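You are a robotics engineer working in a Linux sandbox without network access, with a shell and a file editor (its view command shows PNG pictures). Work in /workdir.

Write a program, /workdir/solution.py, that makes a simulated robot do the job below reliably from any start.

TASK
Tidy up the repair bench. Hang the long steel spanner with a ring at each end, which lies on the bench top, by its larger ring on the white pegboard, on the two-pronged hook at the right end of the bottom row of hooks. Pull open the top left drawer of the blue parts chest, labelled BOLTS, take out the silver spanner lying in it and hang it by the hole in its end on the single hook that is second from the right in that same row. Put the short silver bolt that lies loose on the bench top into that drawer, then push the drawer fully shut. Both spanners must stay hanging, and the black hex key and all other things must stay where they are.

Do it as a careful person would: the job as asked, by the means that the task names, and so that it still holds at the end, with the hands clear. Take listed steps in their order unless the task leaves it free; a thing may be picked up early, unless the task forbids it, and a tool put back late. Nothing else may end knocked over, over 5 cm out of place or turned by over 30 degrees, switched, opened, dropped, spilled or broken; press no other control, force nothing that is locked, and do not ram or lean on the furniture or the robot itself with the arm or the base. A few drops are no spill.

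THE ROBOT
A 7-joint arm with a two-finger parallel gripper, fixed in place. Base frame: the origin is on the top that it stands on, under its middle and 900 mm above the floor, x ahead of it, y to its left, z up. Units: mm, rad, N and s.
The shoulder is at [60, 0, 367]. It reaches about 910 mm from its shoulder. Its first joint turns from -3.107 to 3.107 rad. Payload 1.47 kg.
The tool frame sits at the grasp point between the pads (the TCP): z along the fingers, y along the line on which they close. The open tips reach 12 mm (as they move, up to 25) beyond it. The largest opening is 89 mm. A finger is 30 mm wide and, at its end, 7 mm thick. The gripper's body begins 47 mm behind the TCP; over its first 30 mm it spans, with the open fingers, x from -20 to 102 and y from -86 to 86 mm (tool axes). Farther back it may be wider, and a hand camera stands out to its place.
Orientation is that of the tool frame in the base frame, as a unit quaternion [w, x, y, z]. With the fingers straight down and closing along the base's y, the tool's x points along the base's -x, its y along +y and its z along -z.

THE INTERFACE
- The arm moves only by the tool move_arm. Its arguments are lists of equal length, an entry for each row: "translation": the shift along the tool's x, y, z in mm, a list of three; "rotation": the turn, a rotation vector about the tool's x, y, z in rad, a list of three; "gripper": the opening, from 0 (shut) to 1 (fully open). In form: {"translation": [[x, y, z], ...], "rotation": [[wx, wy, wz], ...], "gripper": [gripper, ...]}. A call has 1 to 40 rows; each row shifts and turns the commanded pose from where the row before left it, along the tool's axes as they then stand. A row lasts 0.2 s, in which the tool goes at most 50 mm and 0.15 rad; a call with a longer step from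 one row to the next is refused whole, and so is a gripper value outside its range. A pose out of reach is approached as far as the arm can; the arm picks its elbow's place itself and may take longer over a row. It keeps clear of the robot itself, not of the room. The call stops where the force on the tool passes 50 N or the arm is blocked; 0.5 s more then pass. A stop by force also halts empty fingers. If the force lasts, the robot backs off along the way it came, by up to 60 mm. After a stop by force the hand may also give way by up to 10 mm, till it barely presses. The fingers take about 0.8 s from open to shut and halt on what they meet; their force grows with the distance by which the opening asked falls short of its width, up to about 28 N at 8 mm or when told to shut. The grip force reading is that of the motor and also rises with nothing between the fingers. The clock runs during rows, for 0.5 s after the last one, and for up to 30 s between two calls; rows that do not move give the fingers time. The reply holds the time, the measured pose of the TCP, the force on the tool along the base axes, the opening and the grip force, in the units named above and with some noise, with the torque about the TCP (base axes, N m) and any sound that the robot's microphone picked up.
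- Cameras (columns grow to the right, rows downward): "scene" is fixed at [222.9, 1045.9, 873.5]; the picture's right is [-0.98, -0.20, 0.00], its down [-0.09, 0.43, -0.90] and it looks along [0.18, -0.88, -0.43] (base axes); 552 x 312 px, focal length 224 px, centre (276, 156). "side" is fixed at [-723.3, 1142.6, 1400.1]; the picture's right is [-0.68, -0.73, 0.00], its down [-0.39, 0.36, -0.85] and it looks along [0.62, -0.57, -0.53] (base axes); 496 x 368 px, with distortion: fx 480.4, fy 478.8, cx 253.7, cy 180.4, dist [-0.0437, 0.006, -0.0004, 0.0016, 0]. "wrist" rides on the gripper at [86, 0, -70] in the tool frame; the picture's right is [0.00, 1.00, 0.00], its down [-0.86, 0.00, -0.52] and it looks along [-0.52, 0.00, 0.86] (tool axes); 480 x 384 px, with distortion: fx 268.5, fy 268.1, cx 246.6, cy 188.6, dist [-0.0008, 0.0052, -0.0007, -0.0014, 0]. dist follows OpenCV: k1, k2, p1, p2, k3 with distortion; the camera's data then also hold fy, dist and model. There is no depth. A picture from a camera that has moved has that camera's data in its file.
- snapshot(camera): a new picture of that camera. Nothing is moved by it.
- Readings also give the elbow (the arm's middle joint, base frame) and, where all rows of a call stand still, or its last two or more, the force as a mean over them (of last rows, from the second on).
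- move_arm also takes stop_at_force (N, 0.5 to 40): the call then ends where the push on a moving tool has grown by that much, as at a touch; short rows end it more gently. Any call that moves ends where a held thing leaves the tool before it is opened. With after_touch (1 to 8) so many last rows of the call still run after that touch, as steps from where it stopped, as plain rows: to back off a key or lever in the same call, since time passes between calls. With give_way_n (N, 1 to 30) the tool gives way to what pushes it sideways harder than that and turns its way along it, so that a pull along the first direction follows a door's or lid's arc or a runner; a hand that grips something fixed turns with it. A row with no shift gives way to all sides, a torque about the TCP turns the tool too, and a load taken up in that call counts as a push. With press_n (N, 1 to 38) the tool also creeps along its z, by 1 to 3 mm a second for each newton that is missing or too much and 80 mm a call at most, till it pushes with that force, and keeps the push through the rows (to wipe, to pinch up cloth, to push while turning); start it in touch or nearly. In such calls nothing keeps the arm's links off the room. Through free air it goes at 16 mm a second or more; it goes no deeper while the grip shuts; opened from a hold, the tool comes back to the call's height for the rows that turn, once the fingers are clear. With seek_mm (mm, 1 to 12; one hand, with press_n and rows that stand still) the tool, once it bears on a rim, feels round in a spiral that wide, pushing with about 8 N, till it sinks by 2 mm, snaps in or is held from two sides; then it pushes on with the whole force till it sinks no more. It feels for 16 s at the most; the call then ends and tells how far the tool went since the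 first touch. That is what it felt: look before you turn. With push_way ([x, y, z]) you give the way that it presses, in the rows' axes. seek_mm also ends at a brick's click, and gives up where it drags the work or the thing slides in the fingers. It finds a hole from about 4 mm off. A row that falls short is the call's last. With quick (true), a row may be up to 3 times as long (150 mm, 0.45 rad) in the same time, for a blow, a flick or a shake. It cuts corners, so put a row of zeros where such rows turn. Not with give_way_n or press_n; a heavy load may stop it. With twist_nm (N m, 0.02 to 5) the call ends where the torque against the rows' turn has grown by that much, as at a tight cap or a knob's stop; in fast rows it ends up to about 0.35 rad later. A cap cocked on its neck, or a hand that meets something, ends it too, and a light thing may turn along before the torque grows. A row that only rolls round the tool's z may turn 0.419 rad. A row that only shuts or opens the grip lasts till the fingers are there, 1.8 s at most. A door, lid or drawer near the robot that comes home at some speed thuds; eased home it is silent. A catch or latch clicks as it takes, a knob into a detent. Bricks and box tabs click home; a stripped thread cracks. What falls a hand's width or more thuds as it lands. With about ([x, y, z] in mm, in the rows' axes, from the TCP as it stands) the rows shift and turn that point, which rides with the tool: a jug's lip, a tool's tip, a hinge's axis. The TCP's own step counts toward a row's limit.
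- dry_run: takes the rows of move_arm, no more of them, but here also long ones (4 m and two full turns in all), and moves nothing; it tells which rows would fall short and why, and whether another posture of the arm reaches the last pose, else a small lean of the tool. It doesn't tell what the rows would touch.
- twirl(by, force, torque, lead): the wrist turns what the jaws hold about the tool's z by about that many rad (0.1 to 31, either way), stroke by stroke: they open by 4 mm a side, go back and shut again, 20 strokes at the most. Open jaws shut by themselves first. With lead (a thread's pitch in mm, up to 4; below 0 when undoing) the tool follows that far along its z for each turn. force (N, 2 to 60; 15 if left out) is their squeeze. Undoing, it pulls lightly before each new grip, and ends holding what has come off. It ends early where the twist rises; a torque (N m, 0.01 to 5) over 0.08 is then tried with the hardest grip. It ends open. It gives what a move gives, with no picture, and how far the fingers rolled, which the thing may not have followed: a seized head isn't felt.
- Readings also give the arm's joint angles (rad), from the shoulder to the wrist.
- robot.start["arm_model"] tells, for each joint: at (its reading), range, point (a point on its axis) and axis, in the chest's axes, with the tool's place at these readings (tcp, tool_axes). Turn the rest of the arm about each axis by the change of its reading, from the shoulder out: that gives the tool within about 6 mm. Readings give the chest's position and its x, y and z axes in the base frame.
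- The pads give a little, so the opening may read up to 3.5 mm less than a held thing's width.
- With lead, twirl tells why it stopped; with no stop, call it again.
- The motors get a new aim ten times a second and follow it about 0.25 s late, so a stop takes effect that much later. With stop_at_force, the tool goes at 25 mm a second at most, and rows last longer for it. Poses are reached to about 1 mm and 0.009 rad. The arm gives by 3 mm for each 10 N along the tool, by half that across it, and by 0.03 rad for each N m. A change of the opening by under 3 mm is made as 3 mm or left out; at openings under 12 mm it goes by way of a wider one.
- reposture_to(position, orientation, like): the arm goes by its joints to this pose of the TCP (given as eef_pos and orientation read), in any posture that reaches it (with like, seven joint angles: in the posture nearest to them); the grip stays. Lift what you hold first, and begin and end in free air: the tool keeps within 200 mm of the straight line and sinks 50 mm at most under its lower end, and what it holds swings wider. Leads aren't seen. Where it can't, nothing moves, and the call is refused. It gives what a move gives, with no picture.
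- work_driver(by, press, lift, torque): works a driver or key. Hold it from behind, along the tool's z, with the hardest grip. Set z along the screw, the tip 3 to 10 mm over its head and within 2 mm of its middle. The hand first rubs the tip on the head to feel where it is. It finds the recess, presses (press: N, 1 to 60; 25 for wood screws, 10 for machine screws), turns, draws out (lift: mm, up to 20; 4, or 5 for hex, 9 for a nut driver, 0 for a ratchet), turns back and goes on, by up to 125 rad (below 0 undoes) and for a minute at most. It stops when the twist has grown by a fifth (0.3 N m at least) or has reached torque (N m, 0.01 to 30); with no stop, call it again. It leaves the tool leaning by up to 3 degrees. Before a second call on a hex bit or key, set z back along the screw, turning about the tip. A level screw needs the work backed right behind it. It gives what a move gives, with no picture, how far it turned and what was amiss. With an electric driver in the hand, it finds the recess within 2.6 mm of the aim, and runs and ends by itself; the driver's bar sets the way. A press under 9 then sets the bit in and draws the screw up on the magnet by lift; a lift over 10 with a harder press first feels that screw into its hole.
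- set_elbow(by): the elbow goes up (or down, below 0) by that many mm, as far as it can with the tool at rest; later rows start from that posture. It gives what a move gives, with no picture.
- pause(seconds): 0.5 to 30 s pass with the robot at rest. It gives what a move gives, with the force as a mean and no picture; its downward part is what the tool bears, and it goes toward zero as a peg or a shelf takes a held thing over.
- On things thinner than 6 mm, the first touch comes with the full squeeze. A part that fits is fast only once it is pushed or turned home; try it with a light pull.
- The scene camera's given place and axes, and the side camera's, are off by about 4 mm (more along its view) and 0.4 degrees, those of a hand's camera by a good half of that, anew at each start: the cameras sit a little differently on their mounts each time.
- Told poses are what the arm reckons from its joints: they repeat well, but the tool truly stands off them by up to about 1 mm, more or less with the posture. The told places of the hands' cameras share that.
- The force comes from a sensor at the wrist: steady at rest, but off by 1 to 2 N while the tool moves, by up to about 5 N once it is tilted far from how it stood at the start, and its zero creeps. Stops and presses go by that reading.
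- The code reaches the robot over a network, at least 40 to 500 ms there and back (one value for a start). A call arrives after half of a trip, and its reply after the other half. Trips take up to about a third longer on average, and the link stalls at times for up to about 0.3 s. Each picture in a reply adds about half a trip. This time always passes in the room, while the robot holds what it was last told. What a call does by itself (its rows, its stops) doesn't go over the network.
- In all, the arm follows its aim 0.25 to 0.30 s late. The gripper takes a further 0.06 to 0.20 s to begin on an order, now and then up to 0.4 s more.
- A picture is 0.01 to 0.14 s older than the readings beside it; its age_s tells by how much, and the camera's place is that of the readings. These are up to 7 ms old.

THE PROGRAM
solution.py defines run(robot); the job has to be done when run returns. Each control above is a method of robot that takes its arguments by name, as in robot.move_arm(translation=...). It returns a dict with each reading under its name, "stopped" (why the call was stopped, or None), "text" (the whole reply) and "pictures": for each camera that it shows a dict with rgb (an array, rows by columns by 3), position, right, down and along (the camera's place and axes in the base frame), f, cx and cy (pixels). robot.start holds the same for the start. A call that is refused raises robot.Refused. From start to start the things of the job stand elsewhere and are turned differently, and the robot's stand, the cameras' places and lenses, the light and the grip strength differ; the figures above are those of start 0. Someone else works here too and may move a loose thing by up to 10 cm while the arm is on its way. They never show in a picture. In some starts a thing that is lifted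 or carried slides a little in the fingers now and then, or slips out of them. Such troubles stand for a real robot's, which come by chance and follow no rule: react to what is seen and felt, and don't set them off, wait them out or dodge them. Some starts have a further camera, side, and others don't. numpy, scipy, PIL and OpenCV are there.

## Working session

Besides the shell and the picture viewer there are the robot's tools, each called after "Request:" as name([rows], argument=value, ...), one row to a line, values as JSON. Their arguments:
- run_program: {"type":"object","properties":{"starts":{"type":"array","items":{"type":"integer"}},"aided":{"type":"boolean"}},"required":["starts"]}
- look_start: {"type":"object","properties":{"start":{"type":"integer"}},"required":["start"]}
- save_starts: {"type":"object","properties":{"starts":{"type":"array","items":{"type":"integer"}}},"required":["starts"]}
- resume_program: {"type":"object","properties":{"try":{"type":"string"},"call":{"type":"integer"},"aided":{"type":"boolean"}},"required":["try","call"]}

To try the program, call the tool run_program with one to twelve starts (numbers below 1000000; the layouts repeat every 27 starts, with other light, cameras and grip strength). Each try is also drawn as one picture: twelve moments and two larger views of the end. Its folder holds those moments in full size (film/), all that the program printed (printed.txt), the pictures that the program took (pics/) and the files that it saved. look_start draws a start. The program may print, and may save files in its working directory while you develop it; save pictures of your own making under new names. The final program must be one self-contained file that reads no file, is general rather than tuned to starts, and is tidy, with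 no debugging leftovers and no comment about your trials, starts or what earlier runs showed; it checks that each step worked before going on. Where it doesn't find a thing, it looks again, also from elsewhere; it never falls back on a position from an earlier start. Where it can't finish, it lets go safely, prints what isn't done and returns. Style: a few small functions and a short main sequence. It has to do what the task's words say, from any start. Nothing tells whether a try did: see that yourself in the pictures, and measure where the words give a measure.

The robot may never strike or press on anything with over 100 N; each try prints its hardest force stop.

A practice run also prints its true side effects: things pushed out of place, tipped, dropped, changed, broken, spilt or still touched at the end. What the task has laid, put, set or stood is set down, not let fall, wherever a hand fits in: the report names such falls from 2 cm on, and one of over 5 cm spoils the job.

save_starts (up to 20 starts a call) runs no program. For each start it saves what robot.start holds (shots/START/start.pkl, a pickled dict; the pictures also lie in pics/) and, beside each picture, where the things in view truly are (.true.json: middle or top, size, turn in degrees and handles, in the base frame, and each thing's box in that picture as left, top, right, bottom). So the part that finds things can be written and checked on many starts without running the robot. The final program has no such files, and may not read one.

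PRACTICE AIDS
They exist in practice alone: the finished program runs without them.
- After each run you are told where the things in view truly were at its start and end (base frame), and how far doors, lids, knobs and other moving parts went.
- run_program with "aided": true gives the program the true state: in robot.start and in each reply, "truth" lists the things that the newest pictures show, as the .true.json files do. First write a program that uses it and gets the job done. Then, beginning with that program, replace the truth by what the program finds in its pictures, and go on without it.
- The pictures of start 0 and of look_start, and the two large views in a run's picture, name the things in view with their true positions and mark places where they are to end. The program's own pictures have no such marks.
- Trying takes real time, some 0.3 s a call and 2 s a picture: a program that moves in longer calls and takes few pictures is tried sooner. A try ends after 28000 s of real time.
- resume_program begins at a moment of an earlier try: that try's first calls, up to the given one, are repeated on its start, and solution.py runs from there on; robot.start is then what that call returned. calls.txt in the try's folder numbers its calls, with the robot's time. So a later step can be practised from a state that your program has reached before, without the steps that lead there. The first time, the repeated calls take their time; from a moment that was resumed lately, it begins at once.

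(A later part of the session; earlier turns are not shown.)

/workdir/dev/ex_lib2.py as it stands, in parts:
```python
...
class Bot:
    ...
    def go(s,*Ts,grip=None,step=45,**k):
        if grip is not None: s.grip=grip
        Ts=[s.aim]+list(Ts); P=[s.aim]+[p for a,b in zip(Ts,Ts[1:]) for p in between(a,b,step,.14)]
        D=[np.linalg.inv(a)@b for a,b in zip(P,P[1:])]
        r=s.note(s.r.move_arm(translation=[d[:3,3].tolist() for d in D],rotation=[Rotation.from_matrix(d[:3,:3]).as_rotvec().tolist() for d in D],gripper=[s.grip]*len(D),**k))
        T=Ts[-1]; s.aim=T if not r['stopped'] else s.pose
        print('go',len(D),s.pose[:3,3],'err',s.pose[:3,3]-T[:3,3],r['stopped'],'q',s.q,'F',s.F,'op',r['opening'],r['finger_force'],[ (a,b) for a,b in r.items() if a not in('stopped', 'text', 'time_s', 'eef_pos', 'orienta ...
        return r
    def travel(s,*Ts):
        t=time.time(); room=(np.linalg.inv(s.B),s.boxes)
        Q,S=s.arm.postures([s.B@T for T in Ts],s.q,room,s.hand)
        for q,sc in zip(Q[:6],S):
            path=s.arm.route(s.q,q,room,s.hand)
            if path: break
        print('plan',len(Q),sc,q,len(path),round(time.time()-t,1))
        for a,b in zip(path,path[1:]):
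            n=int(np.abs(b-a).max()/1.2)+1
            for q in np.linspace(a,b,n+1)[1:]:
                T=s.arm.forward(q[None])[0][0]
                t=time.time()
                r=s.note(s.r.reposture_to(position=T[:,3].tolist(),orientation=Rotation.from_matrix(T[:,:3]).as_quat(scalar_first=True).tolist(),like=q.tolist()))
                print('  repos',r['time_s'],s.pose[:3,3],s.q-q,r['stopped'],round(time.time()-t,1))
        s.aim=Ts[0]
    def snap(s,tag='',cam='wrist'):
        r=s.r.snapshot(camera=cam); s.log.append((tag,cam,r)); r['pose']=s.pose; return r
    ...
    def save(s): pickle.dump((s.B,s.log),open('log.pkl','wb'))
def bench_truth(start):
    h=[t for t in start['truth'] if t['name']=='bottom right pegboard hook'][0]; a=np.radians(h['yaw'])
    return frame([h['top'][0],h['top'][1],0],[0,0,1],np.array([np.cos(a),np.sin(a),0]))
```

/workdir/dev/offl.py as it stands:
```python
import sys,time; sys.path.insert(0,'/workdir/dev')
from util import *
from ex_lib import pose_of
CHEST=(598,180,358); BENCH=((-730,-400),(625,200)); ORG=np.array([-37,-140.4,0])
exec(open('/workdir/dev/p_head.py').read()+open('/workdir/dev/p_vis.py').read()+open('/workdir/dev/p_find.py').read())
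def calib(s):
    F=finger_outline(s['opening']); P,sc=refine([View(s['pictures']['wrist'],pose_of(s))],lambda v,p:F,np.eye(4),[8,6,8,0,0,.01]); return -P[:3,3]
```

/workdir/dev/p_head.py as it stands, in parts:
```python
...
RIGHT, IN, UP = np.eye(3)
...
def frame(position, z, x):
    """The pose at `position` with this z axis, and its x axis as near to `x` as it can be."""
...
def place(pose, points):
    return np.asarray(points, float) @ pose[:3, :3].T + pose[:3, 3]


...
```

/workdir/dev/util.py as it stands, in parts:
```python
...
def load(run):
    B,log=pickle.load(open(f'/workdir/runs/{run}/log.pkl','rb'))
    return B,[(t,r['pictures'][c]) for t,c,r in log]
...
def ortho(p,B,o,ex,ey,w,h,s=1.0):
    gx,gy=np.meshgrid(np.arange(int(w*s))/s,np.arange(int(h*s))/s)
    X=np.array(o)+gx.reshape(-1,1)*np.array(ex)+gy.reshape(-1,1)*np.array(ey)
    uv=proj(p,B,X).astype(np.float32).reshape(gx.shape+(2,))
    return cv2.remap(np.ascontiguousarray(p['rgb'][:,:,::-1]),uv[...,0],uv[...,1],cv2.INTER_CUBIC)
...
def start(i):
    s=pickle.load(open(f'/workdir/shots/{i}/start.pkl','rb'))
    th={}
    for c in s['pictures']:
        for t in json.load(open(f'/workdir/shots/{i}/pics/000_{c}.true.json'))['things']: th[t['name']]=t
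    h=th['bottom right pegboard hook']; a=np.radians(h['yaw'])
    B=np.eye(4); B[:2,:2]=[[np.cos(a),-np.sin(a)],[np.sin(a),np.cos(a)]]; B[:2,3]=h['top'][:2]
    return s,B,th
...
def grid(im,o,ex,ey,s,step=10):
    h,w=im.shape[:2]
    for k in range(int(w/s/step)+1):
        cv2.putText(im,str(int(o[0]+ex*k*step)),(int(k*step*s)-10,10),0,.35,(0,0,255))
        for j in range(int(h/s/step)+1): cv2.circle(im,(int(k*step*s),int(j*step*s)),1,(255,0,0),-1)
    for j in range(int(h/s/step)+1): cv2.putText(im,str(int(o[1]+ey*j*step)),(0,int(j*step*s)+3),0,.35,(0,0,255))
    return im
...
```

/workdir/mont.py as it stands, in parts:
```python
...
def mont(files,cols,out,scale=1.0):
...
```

View /workdir/v/a.png

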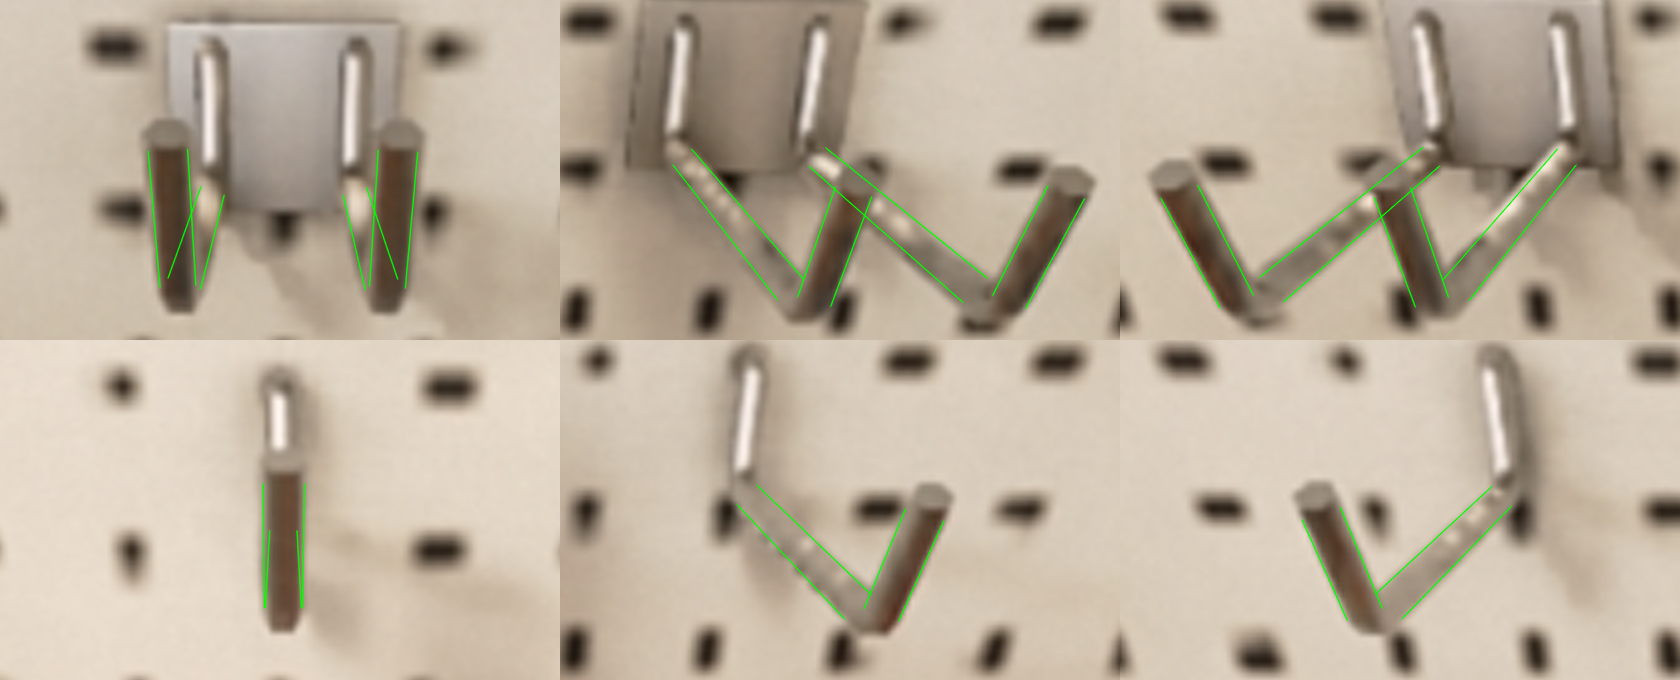

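```bash
cd /workdir; sed -i "s/print('go'/LOG('go'/; s/print('plan'/LOG('plan'/; s/print('  repos'/LOG('  repos'/" dev/ex_lib2.py; cat >> dev/ex_lib2.py <<'E'
def LOG(*a):
    with open('dbg.txt','a') as f: print(*a,file=f)
E
cat > dev/ex3.py <<'E'
def run(robot):
    b=Bot(robot,bench_truth(robot.start)); Bi=np.linalg.inv(b.B)
    try:
        c=robot.start['pictures']['side']; eye=place(Bi,c['position']); d=Bi[:3,:3]@c['along']; dn=Bi[:3,:3]@c['down']
        for x in (-d,np.cross(dn,d)):
            T=frame(eye+d*430+dn*70,dn,x)
            b.travel(T)
            for g in (1,.36):
                b.go(T,grip=g); b.snap('hand','side')
        t=[t for t in robot.start['truth'] if t['name']=='axle bolt'][0]; p=place(Bi,t['centre'])
        T=frame(p+[60,-40,180],-UP,-RIGHT+.5*IN); b.travel(T); b.go(T,grip=1); b.snap('bolt')
    finally: b.save()
E
cat dev/p_head.py dev/p_arm.py dev/ex_lib2.py dev/ex3.py > solution.py
```

```text
(no output)
```

Request:
run_program(starts=[4], aided=true)

```text
start 4: the program crashed; ended at 0 s after 0 calls; force stops 0; side effects: none; picture: runs/005_start4/film.png
truly, at the start (base frame, mm): 19 mm ring spanner middle [268.0, -156.0, 3.0], turned -45.0 degrees; bottom right pegboard hook top [558.0, 37.0, 723.0], turned -45.0 degrees; bolts drawer middle [562.0, -53.0, 297.0], slid to 0.0 (shut 0.0, open 120.0); bottom third pegboard hook top [383.0, 222.0, 723.0], turned -45.0 degrees; axle bolt middle [149.0, -173.0, 9.0], turned 177.0 degrees; inner tube box middle [445.0, 162.0, 588.0], turned -45.0 degrees; brake pads box middle [360.0, 247.0, 558.0], turned -45.0 degrees; 13 mm ring spanner middle [563.0, 42.0, 854.0], turned -45.0 degrees; 15 mm ring spanner middle [437.0, 168.0, 848.0], turned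 -45.0 degrees; caps drawer middle [562.0, -53.0, 207.0], slid to 0.0 (shut 0.0, open 120.0); nuts drawer middle [700.0, -191.0, 297.0], slid to 0.0 (shut 0.0, open 120.0)
truly, at the end (base frame, mm): 19 mm ring spanner middle [268.0, -156.0, 3.0], turned -45.0 degrees; bottom right pegboard hook top [558.0, 37.0, 723.0], turned -45.0 degrees; bolts drawer middle [562.0, -53.0, 297.0], slid to 0.0 (shut 0.0, open 120.0); bottom third pegboard hook top [383.0, 222.0, 723.0], turned -45.0 degrees; axle bolt middle [149.0, -173.0, 9.0], turned 177.0 degrees; inner tube box middle [445.0, 162.0, 588.0], turned -45.0 degrees; brake pads box middle [360.0, 247.0, 558.0], turned -45.0 degrees; 13 mm ring spanner middle [563.0, 42.0, 854.0], turned -45.0 degrees; 15 mm ring spanner middle [437.0, 168.0, 848.0], turned -45.0 degrees; caps drawer middle [562.0, -53.0, 207.0], slid to 0.0 (shut 0.0, open 120.0); nuts drawer middle [700.0, -191.0, 297.0], slid to 0.0 (shut 0.0, open 120.0)
truly, parts that move: bolts drawer slides from 0 (shut) to 120 (open) mm: 0 at the start, 0 to 0 on the way, 0 at the end; caps drawer slides from 0 (shut) to 120 (open) mm: 0 at the start, 0 to 0 on the way, 0 at the end; nuts drawer slides from 0 (shut) to 120 (open) mm: 0 at the start, 0 to 0 on the way, 0 at the end
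Traceback (most recent call last):
  File "solution.py", line 225, in run
    b.travel(T)
    ~~~~~~~~^^^
  File "solution.py", line 199, in travel
    LOG('plan',len(Q),sc,q,len(path),round(time.time()-t,1))
                      ^^
UnboundLocalError: cannot access local variable 'sc' where it is not associated with a value
```

```bash
cd /workdir; cat > /tmp/b.py <<'E'
exec(open('/workdir/dev/offl.py').read())
B,log=pickle.load(open('runs/005_start4/log.pkl','rb')); ims=[]
for k,(t,c,r) in enumerate(log[:4]):
    ex=(0,1,0) if k<2 else (1,0,0)
    ims.append(grid(ortho(r['pictures'][c],B@r['pose'],np.array(ex)*-120.+[0,0,-200],ex,(0,0,1),240,240,2.5),(-120,-200),1,1,2.5,20))
s,B,th=start(4); t=th['axle bolt']; a=np.radians(t['yaw']); P=frame(t['centre'],UP,np.array([np.cos(a),np.sin(a),0]))
ims[3]=grid(ortho(log[4][2]['pictures']['wrist'],P,(-40,40,0),(1,0,0),(0,-1,0),80,80,7.5),(-40,40),1,-1,7.5)
mont(ims,2,'v/a.png')
E
python3 /tmp/b.py
```

```text
Traceback (most recent call last):
  File "/tmp/b.py", line 7, in <module>
    ims[3]=grid(ortho(log[4][2]['pictures']['wrist'],P,(-40,40,0),(1,0,0),(0,-1,0),80,80,7.5),(-40,40),1,-1,7.5)
                      ~~~^^^
IndexError: list index out of range
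```

View /workdir/v/a.png

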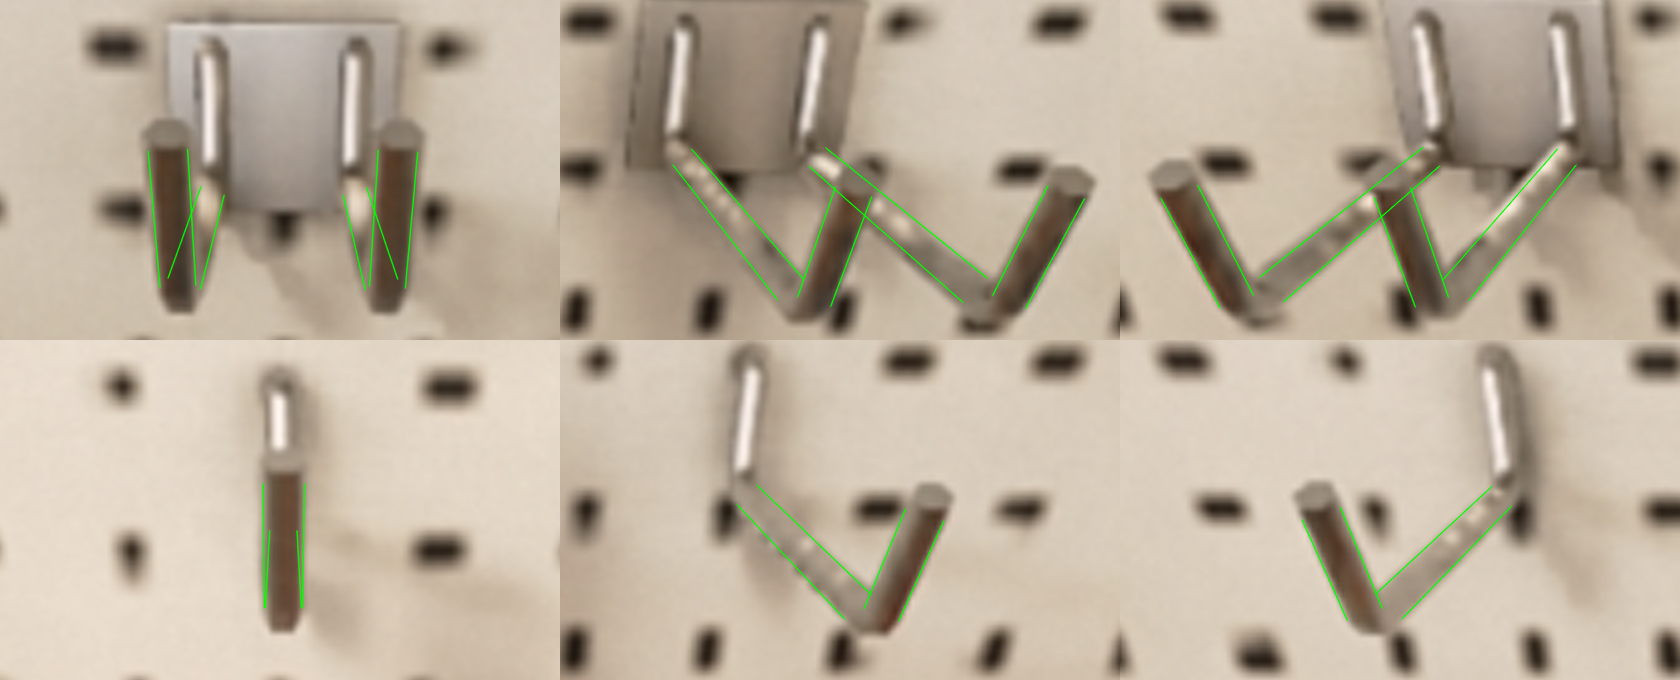

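```bash
cd /workdir && ls -la . dev && cat dev/p_head.py dev/p_arm.py
```

```text
.:
total 52
drwxr-xr-x  8 agent agent  4096 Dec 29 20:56 .
drwxr-xr-x 22 root  root   4096 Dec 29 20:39 ..
drwxr-xr-x  2 agent agent  4096 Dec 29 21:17 dev
-rw-r--r--  1 agent agent   613 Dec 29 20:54 mont.py
drwxr-xr-x  2 agent agent  4096 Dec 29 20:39 pics
drwxr-xr-x  6 agent agent  4096 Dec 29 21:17 runs
drwxr-xr-x 42 agent agent  4096 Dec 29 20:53 shots
-rw-r--r--  1 agent agent 12098 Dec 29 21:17 solution.py
drwxr-xr-x  3 agent agent  4096 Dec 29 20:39 start0
-rw-r--r--  1 agent agent  1098 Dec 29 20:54 summ.py
drwxr-xr-x  2 agent agent  4096 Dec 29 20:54 v

dev:
total 60
drwxr-xr-x 2 agent agent 4096 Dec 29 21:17 .
drwxr-xr-x 8 agent agent 4096 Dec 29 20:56 ..
-rw-r--r-- 1 agent agent  879 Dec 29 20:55 ex1.py
-rw-r--r-- 1 agent agent 1119 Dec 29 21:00 ex2.py
-rw-r--r-- 1 agent agent  611 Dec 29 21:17 ex3.py
-rw-r--r-- 1 agent agent 3440 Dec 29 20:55 ex_lib.py
-rw-r--r-- 1 agent agent 3048 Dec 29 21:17 ex_lib2.py
-rw-r--r-- 1 agent agent  458 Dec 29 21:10 offl.py
-rw-r--r-- 1 agent agent 6711 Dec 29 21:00 p_arm.py
-rw-r--r-- 1 agent agent 3284 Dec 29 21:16 p_find.py
-rw-r--r-- 1 agent agent 1728 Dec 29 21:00 p_head.py
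-rw-r--r-- 1 agent agent 4778 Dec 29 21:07 p_vis.py
-rw-r--r-- 1 agent agent 3996 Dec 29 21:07 util.py
import itertools

import cv2
import numpy as np
from scipy import ndimage
from scipy.optimize import least_squares, minimize
from scipy.spatial.transform import Rotation

RIGHT, IN, UP = np.eye(3)


class Failed(Exception):
    """A step did not work."""


# ---------------------------------------------------------------- geometry

def unit(v):
    v = np.asarray(v, float)
    return v / np.linalg.norm(v, axis=-1, keepdims=True)


def frame(position, z, x):
    """The pose at `position` with this z axis, and its x axis as near to `x` as it can be."""
    z = unit(z)
    x = unit(x - z * np.dot(x, z))
    pose = np.eye(4)
    pose[:3] = np.c_[x, np.cross(z, x), z, position]
    return pose


def moved(pose, shift):
    pose = pose.copy()
    pose[:3, 3] += shift
    return pose


def place(pose, points):
    return np.asarray(points, float) @ pose[:3, :3].T + pose[:3, 3]


def between(a, b, step, turn):
    """Poses from a (left out) to b, no more than `step` mm and `turn` rad apart."""
    shift = b[:3, 3] - a[:3, 3]
    spin = Rotation.from_matrix(a[:3, :3].T @ b[:3, :3]).as_rotvec()
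    count = int(max(np.linalg.norm(shift) / step, np.linalg.norm(spin) / turn)) + 1
    poses = [moved(a, shift * (k + 1) / count) for k in range(count)]
    for k, pose in enumerate(poses):
        pose[:3, :3] = a[:3, :3] @ Rotation.from_rotvec(spin * (k + 1) / count).as_matrix()
    return poses


def box_distance(points, boxes):
    """The signed distance of each point from the nearest box."""
    boxes = np.asarray(boxes, float)
    gap = np.maximum(boxes[:, 0] - points[..., None, :], points[..., None, :] - boxes[:, 1])
    return (np.linalg.norm(np.maximum(gap, 0), axis=-1) + np.minimum(gap.max(-1), 0)).min(-1)


# ---------------------------------------------------------------- arm model and planning

STAND = [((-145, -140, 0), (145, 225, 102)), ((-150, 120, 0), (-80, 195, 890)), ((-110, 85, 785), (-5, 195, 895))]
HAND_BALLS = np.array([(0, 0, -250, 50), (0, 0, -190, 47), (0, 0, -135, 52), (0, 35, -85, 40), (0, -35, -85, 40),
                       (0, 50, -40, 30), (0, -50, -40, 30), (0, 35, 0, 25), (0, -35, 0, 25), (88, 0, -78, 28)], float)


class Arm:
    """Kinematics of the arm, for many postures at once, and its distance from what is around it."""

    def __init__(self, start):
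        model, origin = start["arm_model"], np.array(start["chest position"])
        self.at, self.axes = np.array(model["at"]), unit(model["axis"])
        self.points = np.array(model["point"]) + origin
        self.low, self.high = np.array(model["range"]).T
        self.tool = frame(model["tcp"] + origin, model["tool_axes"][2], model["tool_axes"][0])
        self.random = np.random.default_rng(0)

    def forward(self, q):
        """The tool poses, and the points and axes of the joints."""
        turn, shift = np.tile(np.eye(3), (len(q), 1, 1)), np.zeros((len(q), 3))
        points, axes = [], []
        for point, axis, angle in zip(self.points, self.axes, (q - self.at).T):
            points.append(turn @ point + shift)
            axes.append(turn @ axis)
            skew, angle = np.cross(np.eye(3), axis), angle[:, None, None]
            turn = turn @ (np.eye(3) + np.sin(angle) * skew + (1 - np.cos(angle)) * skew @ skew)
            shift = points[-1] - turn @ point
        tool = turn @ self.tool[:3]
        tool[:, :, 3] += shift
        return tool, np.stack(points, 1), np.stack(axes, 1)

    def inverse(self, pose, q, rounds):
        """Postures near q that reach the pose, and which of them do."""
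        for _ in range(rounds):
            tool, points, axes = self.forward(q)
            spin = Rotation.from_matrix(pose[:3, :3] @ tool[:, :, :3].transpose(0, 2, 1)).as_rotvec()
            error = np.c_[(pose[:3, 3] - tool[:, :, 3]) / 300, spin]
            jac = np.concatenate([np.cross(axes, tool[:, None, :, 3] - points) / 300, axes], 2)
            step = (jac @ np.linalg.solve(jac.transpose(0, 2, 1) @ jac + 1e-3 * np.eye(6), error[..., None]))[..., 0]
            q = np.clip(q + step / np.maximum(1, np.abs(step).max(1, keepdims=True) / 0.4), self.low + 0.03, self.high - 0.03)
        return q, np.abs(error).max(1) < 0.003

    def balls(self, q, hand):
        """Centres and radii of balls that cover the column (4), upper arm (5), forearm (6) and hand."""
        tool, p, a = self.forward(q)
        p, a = p.transpose(1, 0, 2), a.transpose(1, 0, 2)
        links = [(p[0] - UP * depth, 58) for depth in (0, 80, 160, 230)]
        links += [(p[1] + 70 * a[1] + 35 * a[2], 72), (p[1] + 30 * a[1] + 130 * a[2], 60), (p[1] + 205 * a[2], 55),
                  (p[3] + 5 * a[3], 60), (p[3] - 75 * a[3], 62), (p[4] - 265 * a[4] - 65 * a[3], 62),
                  (p[4] - 230 * a[4], 58), (p[4] - 160 * a[4], 52), (p[4] - 80 * a[4] - 35 * a[5], 52),
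                  (p[4] - 50 * a[5], 48), (p[4] + 15 * a[5], 52)]
        in_hand = hand[:, :3] @ tool[:, :, :3].transpose(0, 2, 1) + tool[:, None, :, 3]
        centres = np.concatenate([np.stack([centre for centre, _ in links], 1), in_hand], 1)
        return centres, np.r_[[radius for _, radius in links], hand[:, 3]]

    def clearance(self, q, room, hand):
        """How far (mm) each posture keeps from the room, the stand and the arm itself."""
        centres, radii = self.balls(q, hand)
        to_room, boxes = room
        gaps = [box_distance(place(to_room, centres[:, 7:]), boxes) - radii[7:],
                box_distance(centres[:, 5:], STAND) - radii[5:] + 15]
        for near, far in ((slice(0, 7), slice(12, None)), (slice(7, 11), slice(17, None))):
            apart = np.linalg.norm(centres[:, near, None] - centres[:, None, far], axis=-1)
            gaps.append((apart - radii[near, None] - radii[far]).min(1) + 15)
        return np.concatenate(gaps, 1).min(1)

    def postures(self, poses, now, room, hand):
        """Postures for the first pose from which the arm can go on through the others, the best first."""
        seeds = self.random.uniform(self.low, self.high, (300, 7))
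        seeds[:60] = now + self.random.normal(0, 0.5, (60, 7))
        seeds[0] = now
        first, good = self.inverse(poses[0], seeds, 50)
        first = first[good]
        first = q = first[self.clearance(first, room, hand) > 10] if len(first) else first
        score = np.full(len(q), 70.0)
        for pose in [poses[0]] + [p for a, b in zip(poses, poses[1:]) for p in between(a, b, 40, 0.2)]:
            if not len(q):
                break
            q, good = self.inverse(pose, q, 5)
            spare = np.minimum(q - self.low, self.high - q).min(1)
            score = np.minimum.reduce([score, self.clearance(q, room, HAND_BALLS[:3]), 200 * spare])
            good &= score > 10
            first, q, score = first[good], q[good], score[good]
        score = score - 8 * np.linalg.norm(first - now, axis=1)
        return first[np.argsort(-score)], np.sort(score)[::-1]

    def route(self, start, goal, room, hand):
        """Postures from start to goal between which the joints can move straight, or None."""
        ends = self.clearance(np.array([start, goal]), room, hand)

        def free(a, b):
            q = np.linspace(a, b, int(np.abs(b - a).max() / 0.05) + 2)
            needed = np.minimum.reduce([np.full(len(q), 35.0), ends[0] - 3 + 25 * np.abs(q - start).max(1),
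                                        ends[1] - 3 + 25 * np.abs(q - goal).max(1)])
            return (self.clearance(q, room, hand) > needed).all()

        if free(start, goal):
            return [start, goal]
        trees, best = ([[start]], [[goal]]), None
        for attempt in range(400):
            tree, other = trees[attempt % 2], trees[1 - attempt % 2]
            aim = start + self.random.random() * (goal - start) + self.random.normal(0, 0.3 + attempt / 200, 7)
            aim = np.clip(aim, self.low + 0.15, self.high - 0.15)
            branch, link = (min(t, key=lambda path: np.linalg.norm(path[-1] - aim)) for t in (tree, other))
            if free(branch[-1], aim):
                tree.append(branch + [aim])
                if free(aim, link[-1]):
                    path = (tree[-1] + link[::-1])[::1 - 2 * (attempt % 2)]
                    length = np.linalg.norm(np.diff(path, axis=0), axis=1).sum()
                    best = min(best or (np.inf,), (length, attempt, path))
            if best and attempt > best[1] + 30:
                break
        return best and best[2]
```

```bash
cd /workdir && cat dev/p_vis.py dev/p_find.py dev/offl.py dev/util.py
```

```text
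# ---------------------------------------------------------------- pictures

class View:
    """A picture, and where the points of one frame (`origin`, a pose in the base frame) fall in it."""

    def __init__(self, picture, origin, shift=0.0):
        left, _, right = np.linalg.svd([picture["right"], picture["down"], picture["along"]])
        self.axes = left @ right @ origin[:3, :3]
        self.eye = place(np.linalg.inv(origin), picture["position"] + shift)
        self.focal = np.array([picture["f"], picture.get("fy", picture["f"])])
        self.centre = np.array([picture["cx"], picture["cy"]]) - 0.5
        self.dist = picture.get("dist", np.zeros(5))
        self.rgb = np.asarray(picture["rgb"], np.float32)
        self.fields = {}

    def project(self, points):
        x, y, depth = np.moveaxis(((points - self.eye) @ self.axes.T).astype(np.float32), -1, 0)
        x, y = (np.clip(v / np.maximum(depth, 1), -2, 2) for v in (x, y))
        k1, k2, p1, p2, k3 = map(float, self.dist)
        r = x * x + y * y
        gain = 1 + r * (k1 + r * (k2 + r * k3)) + 2 * (p1 * y + p2 * x)
        return (np.stack([x * gain + p2 * r, y * gain + p1 * r], -1) * self.focal + self.centre).astype(np.float32)

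    def sample(self, image, points):
        """The image's values at points (rows, columns, 3); zero outside the picture."""
        return cv2.remap(image, self.project(points), None, cv2.INTER_LINEAR)

    def fit(self, pieces, blur):
        """How well each outline (outlines, pieces, 2 ends, 3) lies on edges: a value for each piece, 1 at best."""
        if blur not in self.fields:
            self.fields[blur] = edge_field(self.rgb, blur)
        ends = self.project(pieces)
        field = cv2.remap(self.fields[blur], (ends[:, :, 0] + ends[:, :, 1]) / 2, None, cv2.INTER_LINEAR)
        return (field * doubled(ends[:, :, 1] - ends[:, :, 0])).sum(-1)


def doubled(way):
    """The direction of a line as (cos, sin) of twice its angle, the same for both of its senses."""
    x, y = way[..., 0], way[..., 1]
    return np.stack([x * x - y * y, 2 * x * y], -1) / (x * x + y * y + 1e-9)[..., None]


def edge_field(rgb, blur):
    """The doubled direction of the edges, weighted by a strength that levels off."""
    level = cv2.GaussianBlur(np.sqrt(rgb + 4), (0, 0), 0.7)
    dx, dy = cv2.Sobel(level, -1, 1, 0) / 8, cv2.Sobel(level, -1, 0, 1) / 8
    power = (dx * dx + dy * dy).mean(-1)
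    field = np.dstack([(dy * dy - dx * dx).mean(-1), -2 * (dx * dy).mean(-1)]) / ((power + 0.012) ** 0.78)[..., None]
    return cv2.GaussianBlur(field, (0, 0), blur) if blur else field


def polyline(corners, step):
    """A line through the corners, cut into short pieces."""
    corners = np.asarray(corners, float)
    runs = [np.linspace(a, b, int(np.linalg.norm(b - a) / step) + 2) for a, b in zip(corners, corners[1:])]
    return np.concatenate([np.stack([run[:-1], run[1:]], 1) for run in runs])


def arc(x, z, radius, first=0, last=360, step=2.5):
    angles = np.radians(np.linspace(first, last, int(np.radians(last - first) * radius / step) + 2))
    return polyline(np.c_[x + radius * np.cos(angles), radius * np.sin(angles), np.full(len(angles), z)], 99)


def posed(pose, changes):
    """The pose after each change: a shift and a rotation vector, in the pose's own axes."""
    poses = np.tile(np.eye(4), (len(changes), 1, 1))
    poses[:, :3, :3], poses[:, :3, 3] = Rotation.from_rotvec(changes[:, 3:]).as_matrix(), changes[:, :3]
    return pose @ poses


def refine(views, outline, pose, spread, trials=1500):
    """The pose, within about `spread` (3 shifts, 3 turns) of the given one, where the outline best meets the edges."""
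    random, outlines = np.random.default_rng(0), [outline(view, pose) for view in views]

    def score(changes, blur):
        poses = posed(pose, changes).astype(np.float32)
        return np.concatenate([view.fit((pieces.reshape(-1, 3).astype(np.float32) @ poses[:, :3, :3].transpose(0, 2, 1)
                                         + poses[:, None, :3, 3]).reshape(len(poses), -1, 2, 3), blur)
                               for view, pieces in zip(views, outlines)], 1).mean(1)

    spread = np.asarray(spread, float)
    best = random.uniform(-1, 1, (trials, 6)) * spread
    best[0] = 0
    for blur in (3, 2, 2, 1, 1, 1, 0, 0, 0, 0):
        elite = best[np.argsort(-score(best, blur))[:20]]
        steps = elite[random.integers(20, size=400)] - elite[random.integers(20, size=400)]
        steps = steps * random.random((400, 1)) + random.normal(0, 0.005 + 0.015 * blur, (400, 6)) * spread
        best = np.clip(np.r_[elite, elite[random.integers(20, size=400)] + steps], -1.3 * spread, 1.3 * spread)
    scores = score(best, 0)
    return posed(pose, best[[scores.argmax()]])[0], scores.max()


def flat_map(view, image, height, xs, ys):
    """The image as it lies on the level plane at that height, over a grid."""
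    return view.sample(image, np.dstack([*np.meshgrid(xs, ys), np.full((len(ys), len(xs)), height)]))


def warmth(view):
    """High on wood, near zero on grey and below zero on blue."""
    red, _, blue = cv2.split(cv2.GaussianBlur(view.rgb, (0, 0), 0.8))
    return (red - blue) / (red + blue + 15)


def locate_bench(pictures):
    """The rough pose of the chest's front left foot, from where its blue top and the wooden bench top show."""
    cell, grid = 15, np.arange(-1500, 1501, 15.0)
    views = [View(picture, np.eye(4)) for picture in pictures]
    blue = sum(flat_map(v, np.clip((-warmth(v) - 0.1) * 12, -0.5, 1), CHEST[2], grid, grid) for v in views)
    wood = sum(flat_map(v, np.clip((warmth(v) - 0.3) * 12, -0.5, 1), 0, grid, grid) for v in views)
    x, y = np.meshgrid(*[np.arange(-66, 67) * cell] * 2)
    best = (-np.inf, None)
    for yaw in np.radians(np.arange(0, 360, 3)):
        right, back = x * np.cos(yaw) + y * np.sin(yaw), y * np.cos(yaw) - x * np.sin(yaw)
        score = 0
        for image, low, high, rim in ((blue, (0, 0), CHEST[:2], 45), (wood, BENCH[0], BENCH[1], 90)):
            outside = np.maximum.reduce([low[0] - right, right - high[0], low[1] - back, back - high[1]])
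            inner, outer = outside < 0, (outside >= 0) & (outside < rim)
            template = inner / inner.sum() - 0.5 * outer / outer.sum()
            score = score + cv2.filter2D(image, -1, template.astype(np.float32), borderType=cv2.BORDER_CONSTANT)
        score[np.hypot(*np.meshgrid(grid, grid)) > 1000] = -np.inf
        row, column = np.unravel_index(score.argmax(), score.shape)
        if score[row, column] > best[0]:
            best = score[row, column], frame((grid[column], grid[row], 0), UP, np.array([np.cos(yaw), np.sin(yaw), 0]))
    return best[1], best[0]


def finger_outline(opening):
    y = opening / 2
    one = np.r_[polyline([(15.7, y + 7.2, -3), (15.7, y + 7.2, 9)], 0.9), polyline([(15.7, y + 6, 10), (15.7, y + 2, 10)], 0.3),
                polyline([(12, y, 10.6), (-12, y, 10.6)], 1.8), polyline([(-14.1, y, 9), (-14.1, y, -22)], 2.3)]
    return np.r_[one, one * [1, -1, 1]]


def chest_outline(view, pose):
    """The edges of the chest that the camera can see, and those of the bench top."""
    eye, size = place(np.linalg.inv(pose), view.eye), np.array(CHEST)
    corners = [np.array(c) for c in itertools.product((0, 1), repeat=3)]
    lines = [polyline([a * size, b * size], 12) for a, b in itertools.combinations(corners, 2) if np.abs(a - b).sum() == 1
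             and ((a == b) & np.where(a == 1, eye > size, eye < 0)).any()]
    (left, front), (right, back) = BENCH
    return np.concatenate(lines + [polyline([(0, back, 0), (left, back, 0), (left, front, 0), (right, front, 0), (right, 0, 0)], 30)])


def rod_outline(view, pose, rods, radius):
    """The two sides of each straight rod, as the camera sees them."""
    eye, sides = place(np.linalg.inv(pose), view.eye), []
    for a, b, step in rods:
        aside = radius * unit(np.cross(np.subtract(b, a), a - eye))
        sides += [polyline([a + sign * aside, b + sign * aside], step) for sign in (1, -1)]
    return np.concatenate(sides)

import sys,time; sys.path.insert(0,'/workdir/dev')
from util import *
from ex_lib import pose_of
CHEST=(598,180,358); BENCH=((-730,-400),(625,200)); ORG=np.array([-37,-140.4,0])
exec(open('/workdir/dev/p_head.py').read()+open('/workdir/dev/p_vis.py').read()+open('/workdir/dev/p_find.py').read())
def calib(s):
    F=finger_outline(s['opening']); P,sc=refine([View(s['pictures']['wrist'],pose_of(s))],lambda v,p:F,np.eye(4),[8,6,8,0,0,.01]); return -P[:3,3]
import numpy as np, cv2, pickle, sys
sys.path.insert(0,'/workdir')
from mont import mont
np.set_printoptions(precision=2,suppress=True,linewidth=160)
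def load(run):
    B,log=pickle.load(open(f'/workdir/runs/{run}/log.pkl','rb'))
    return B,[(t,r['pictures'][c]) for t,c,r in log]
def KD(p): return np.array([[p['f'],0,p['cx']],[0,p.get('fy',p['f']),p['cy']],[0,0,1.]]),np.array(p.get('dist',np.zeros(5)),float)
def camR(p):
    U,_,V=np.linalg.svd(np.array([p['right'],p['down'],p['along']])); return U@V
def proj(p,B,X):
    X=np.atleast_2d(X)@B[:3,:3].T+B[:3,3]; C=(X-p['position'])@camR(p).T
    K,D=KD(p); return cv2.projectPoints(C,np.zeros(3),np.zeros(3),K,D)[0][:,0]
def ray(p,B,uv):
    K,D=KD(p); n=cv2.undistortPoints(np.array([[uv]],float),K,D)[0,0]
    d=camR(p).T@np.r_[n,1]; return B[:3,:3].T@(p['position']-B[:3,3]),B[:3,:3].T@d/np.linalg.norm(d)
def tri(B,obs):
    A=np.zeros((3,3));b=np.zeros(3)
    for p,uv in obs:
        o,d=ray(p,B,uv); M=np.eye(3)-np.outer(d,d); A+=M;b+=M@o
    X=np.linalg.solve(A,b); return X,[np.round(proj(p,B,X)[0]-uv,1).tolist() for p,uv in obs]
def onplane(p,B,uv,ax,val):
    o,d=ray(p,B,uv); return o+d*(val-o[ax])/d[ax]
def crop(p,c,r=40,s=6,grid=10):
    im=p['rgb'][:,:,::-1]; x0,y0=int(c[0]-r),int(c[1]-r)
    M=np.array([[s,0,-s*x0],[0,s,-s*y0]],float)
    o=cv2.warpAffine(np.ascontiguousarray(im),M,(2*r*s,2*r*s),flags=cv2.INTER_CUBIC)
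    for x in range((x0//grid+1)*grid,x0+2*r,grid):
        cv2.line(o,((x-x0)*s,0),((x-x0)*s,8),(0,0,255)); cv2.putText(o,str(x),((x-x0)*s-12,20),0,.35,(0,0,255))
    for y in range((y0//grid+1)*grid,y0+2*r,grid):
        cv2.line(o,(0,(y-y0)*s),(8,(y-y0)*s),(0,0,255)); cv2.putText(o,str(y),(9,(y-y0)*s+3),0,.35,(0,0,255))
    for x in range((x0//grid+1)*grid,x0+2*r,grid):
        for y in range((y0//grid+1)*grid,y0+2*r,grid): cv2.circle(o,((x-x0)*s,(y-y0)*s),1,(255,0,0),-1)
    return o
def ortho(p,B,o,ex,ey,w,h,s=1.0):
    gx,gy=np.meshgrid(np.arange(int(w*s))/s,np.arange(int(h*s))/s)
    X=np.array(o)+gx.reshape(-1,1)*np.array(ex)+gy.reshape(-1,1)*np.array(ey)
    uv=proj(p,B,X).astype(np.float32).reshape(gx.shape+(2,))
    return cv2.remap(np.ascontiguousarray(p['rgb'][:,:,::-1]),uv[...,0],uv[...,1],cv2.INTER_CUBIC)
import json
def start(i):
    s=pickle.load(open(f'/workdir/shots/{i}/start.pkl','rb'))
    th={}
    for c in s['pictures']:
        for t in json.load(open(f'/workdir/shots/{i}/pics/000_{c}.true.json'))['things']: th[t['name']]=t
    h=th['bottom right pegboard hook']; a=np.radians(h['yaw'])
    B=np.eye(4); B[:2,:2]=[[np.cos(a),-np.sin(a)],[np.sin(a),np.cos(a)]]; B[:2,3]=h['top'][:2]
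    return s,B,th
def drawbox(im,p,B,lo,hi,s,col=(0,255,0)):
    import itertools
    C=np.array(list(itertools.product(*zip(lo,hi))),float)
    for i in range(8):
        for j in range(i):
            if (C[i]!=C[j]).sum()==1:
                X=np.linspace(C[i],C[j],12); W=X@B[:3,:3].T+B[:3,3]
                d=(W-p['position'])@p['along']; ok=d>0.5*np.linalg.norm(W-p['position'],axis=1)
                if ok.sum()>1: cv2.polylines(im,[np.int32((proj(p,B,X[ok])+.5)*s*8-4)],False,col,1,cv2.LINE_AA,3)
def big(p,s): return cv2.resize(np.ascontiguousarray(p['rgb'][:,:,::-1]),None,fx=s,fy=s,interpolation=cv2.INTER_CUBIC)
def grid(im,o,ex,ey,s,step=10):
    h,w=im.shape[:2]
    for k in range(int(w/s/step)+1):
        cv2.putText(im,str(int(o[0]+ex*k*step)),(int(k*step*s)-10,10),0,.35,(0,0,255))
        for j in range(int(h/s/step)+1): cv2.circle(im,(int(k*step*s),int(j*step*s)),1,(255,0,0),-1)
    for j in range(int(h/s/step)+1): cv2.putText(im,str(int(o[1]+ey*j*step)),(0,int(j*step*s)+3),0,.35,(0,0,255))
    return im
def draw(view,pieces,pose,s=2,im=None,col=(0,255,0)):
    if im is None: im=cv2.resize(np.uint8(view.rgb[:,:,::-1]),None,fx=s,fy=s,interpolation=cv2.INTER_CUBIC)
    uv=view.project(pieces@pose[:3,:3].T+pose[:3,3])
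    for a,b in uv: cv2.line(im,tuple(np.int32(((a+.5)*s-.5)*8)),tuple(np.int32(((b+.5)*s-.5)*8)),col,1,cv2.LINE_AA,3)
    return im
```

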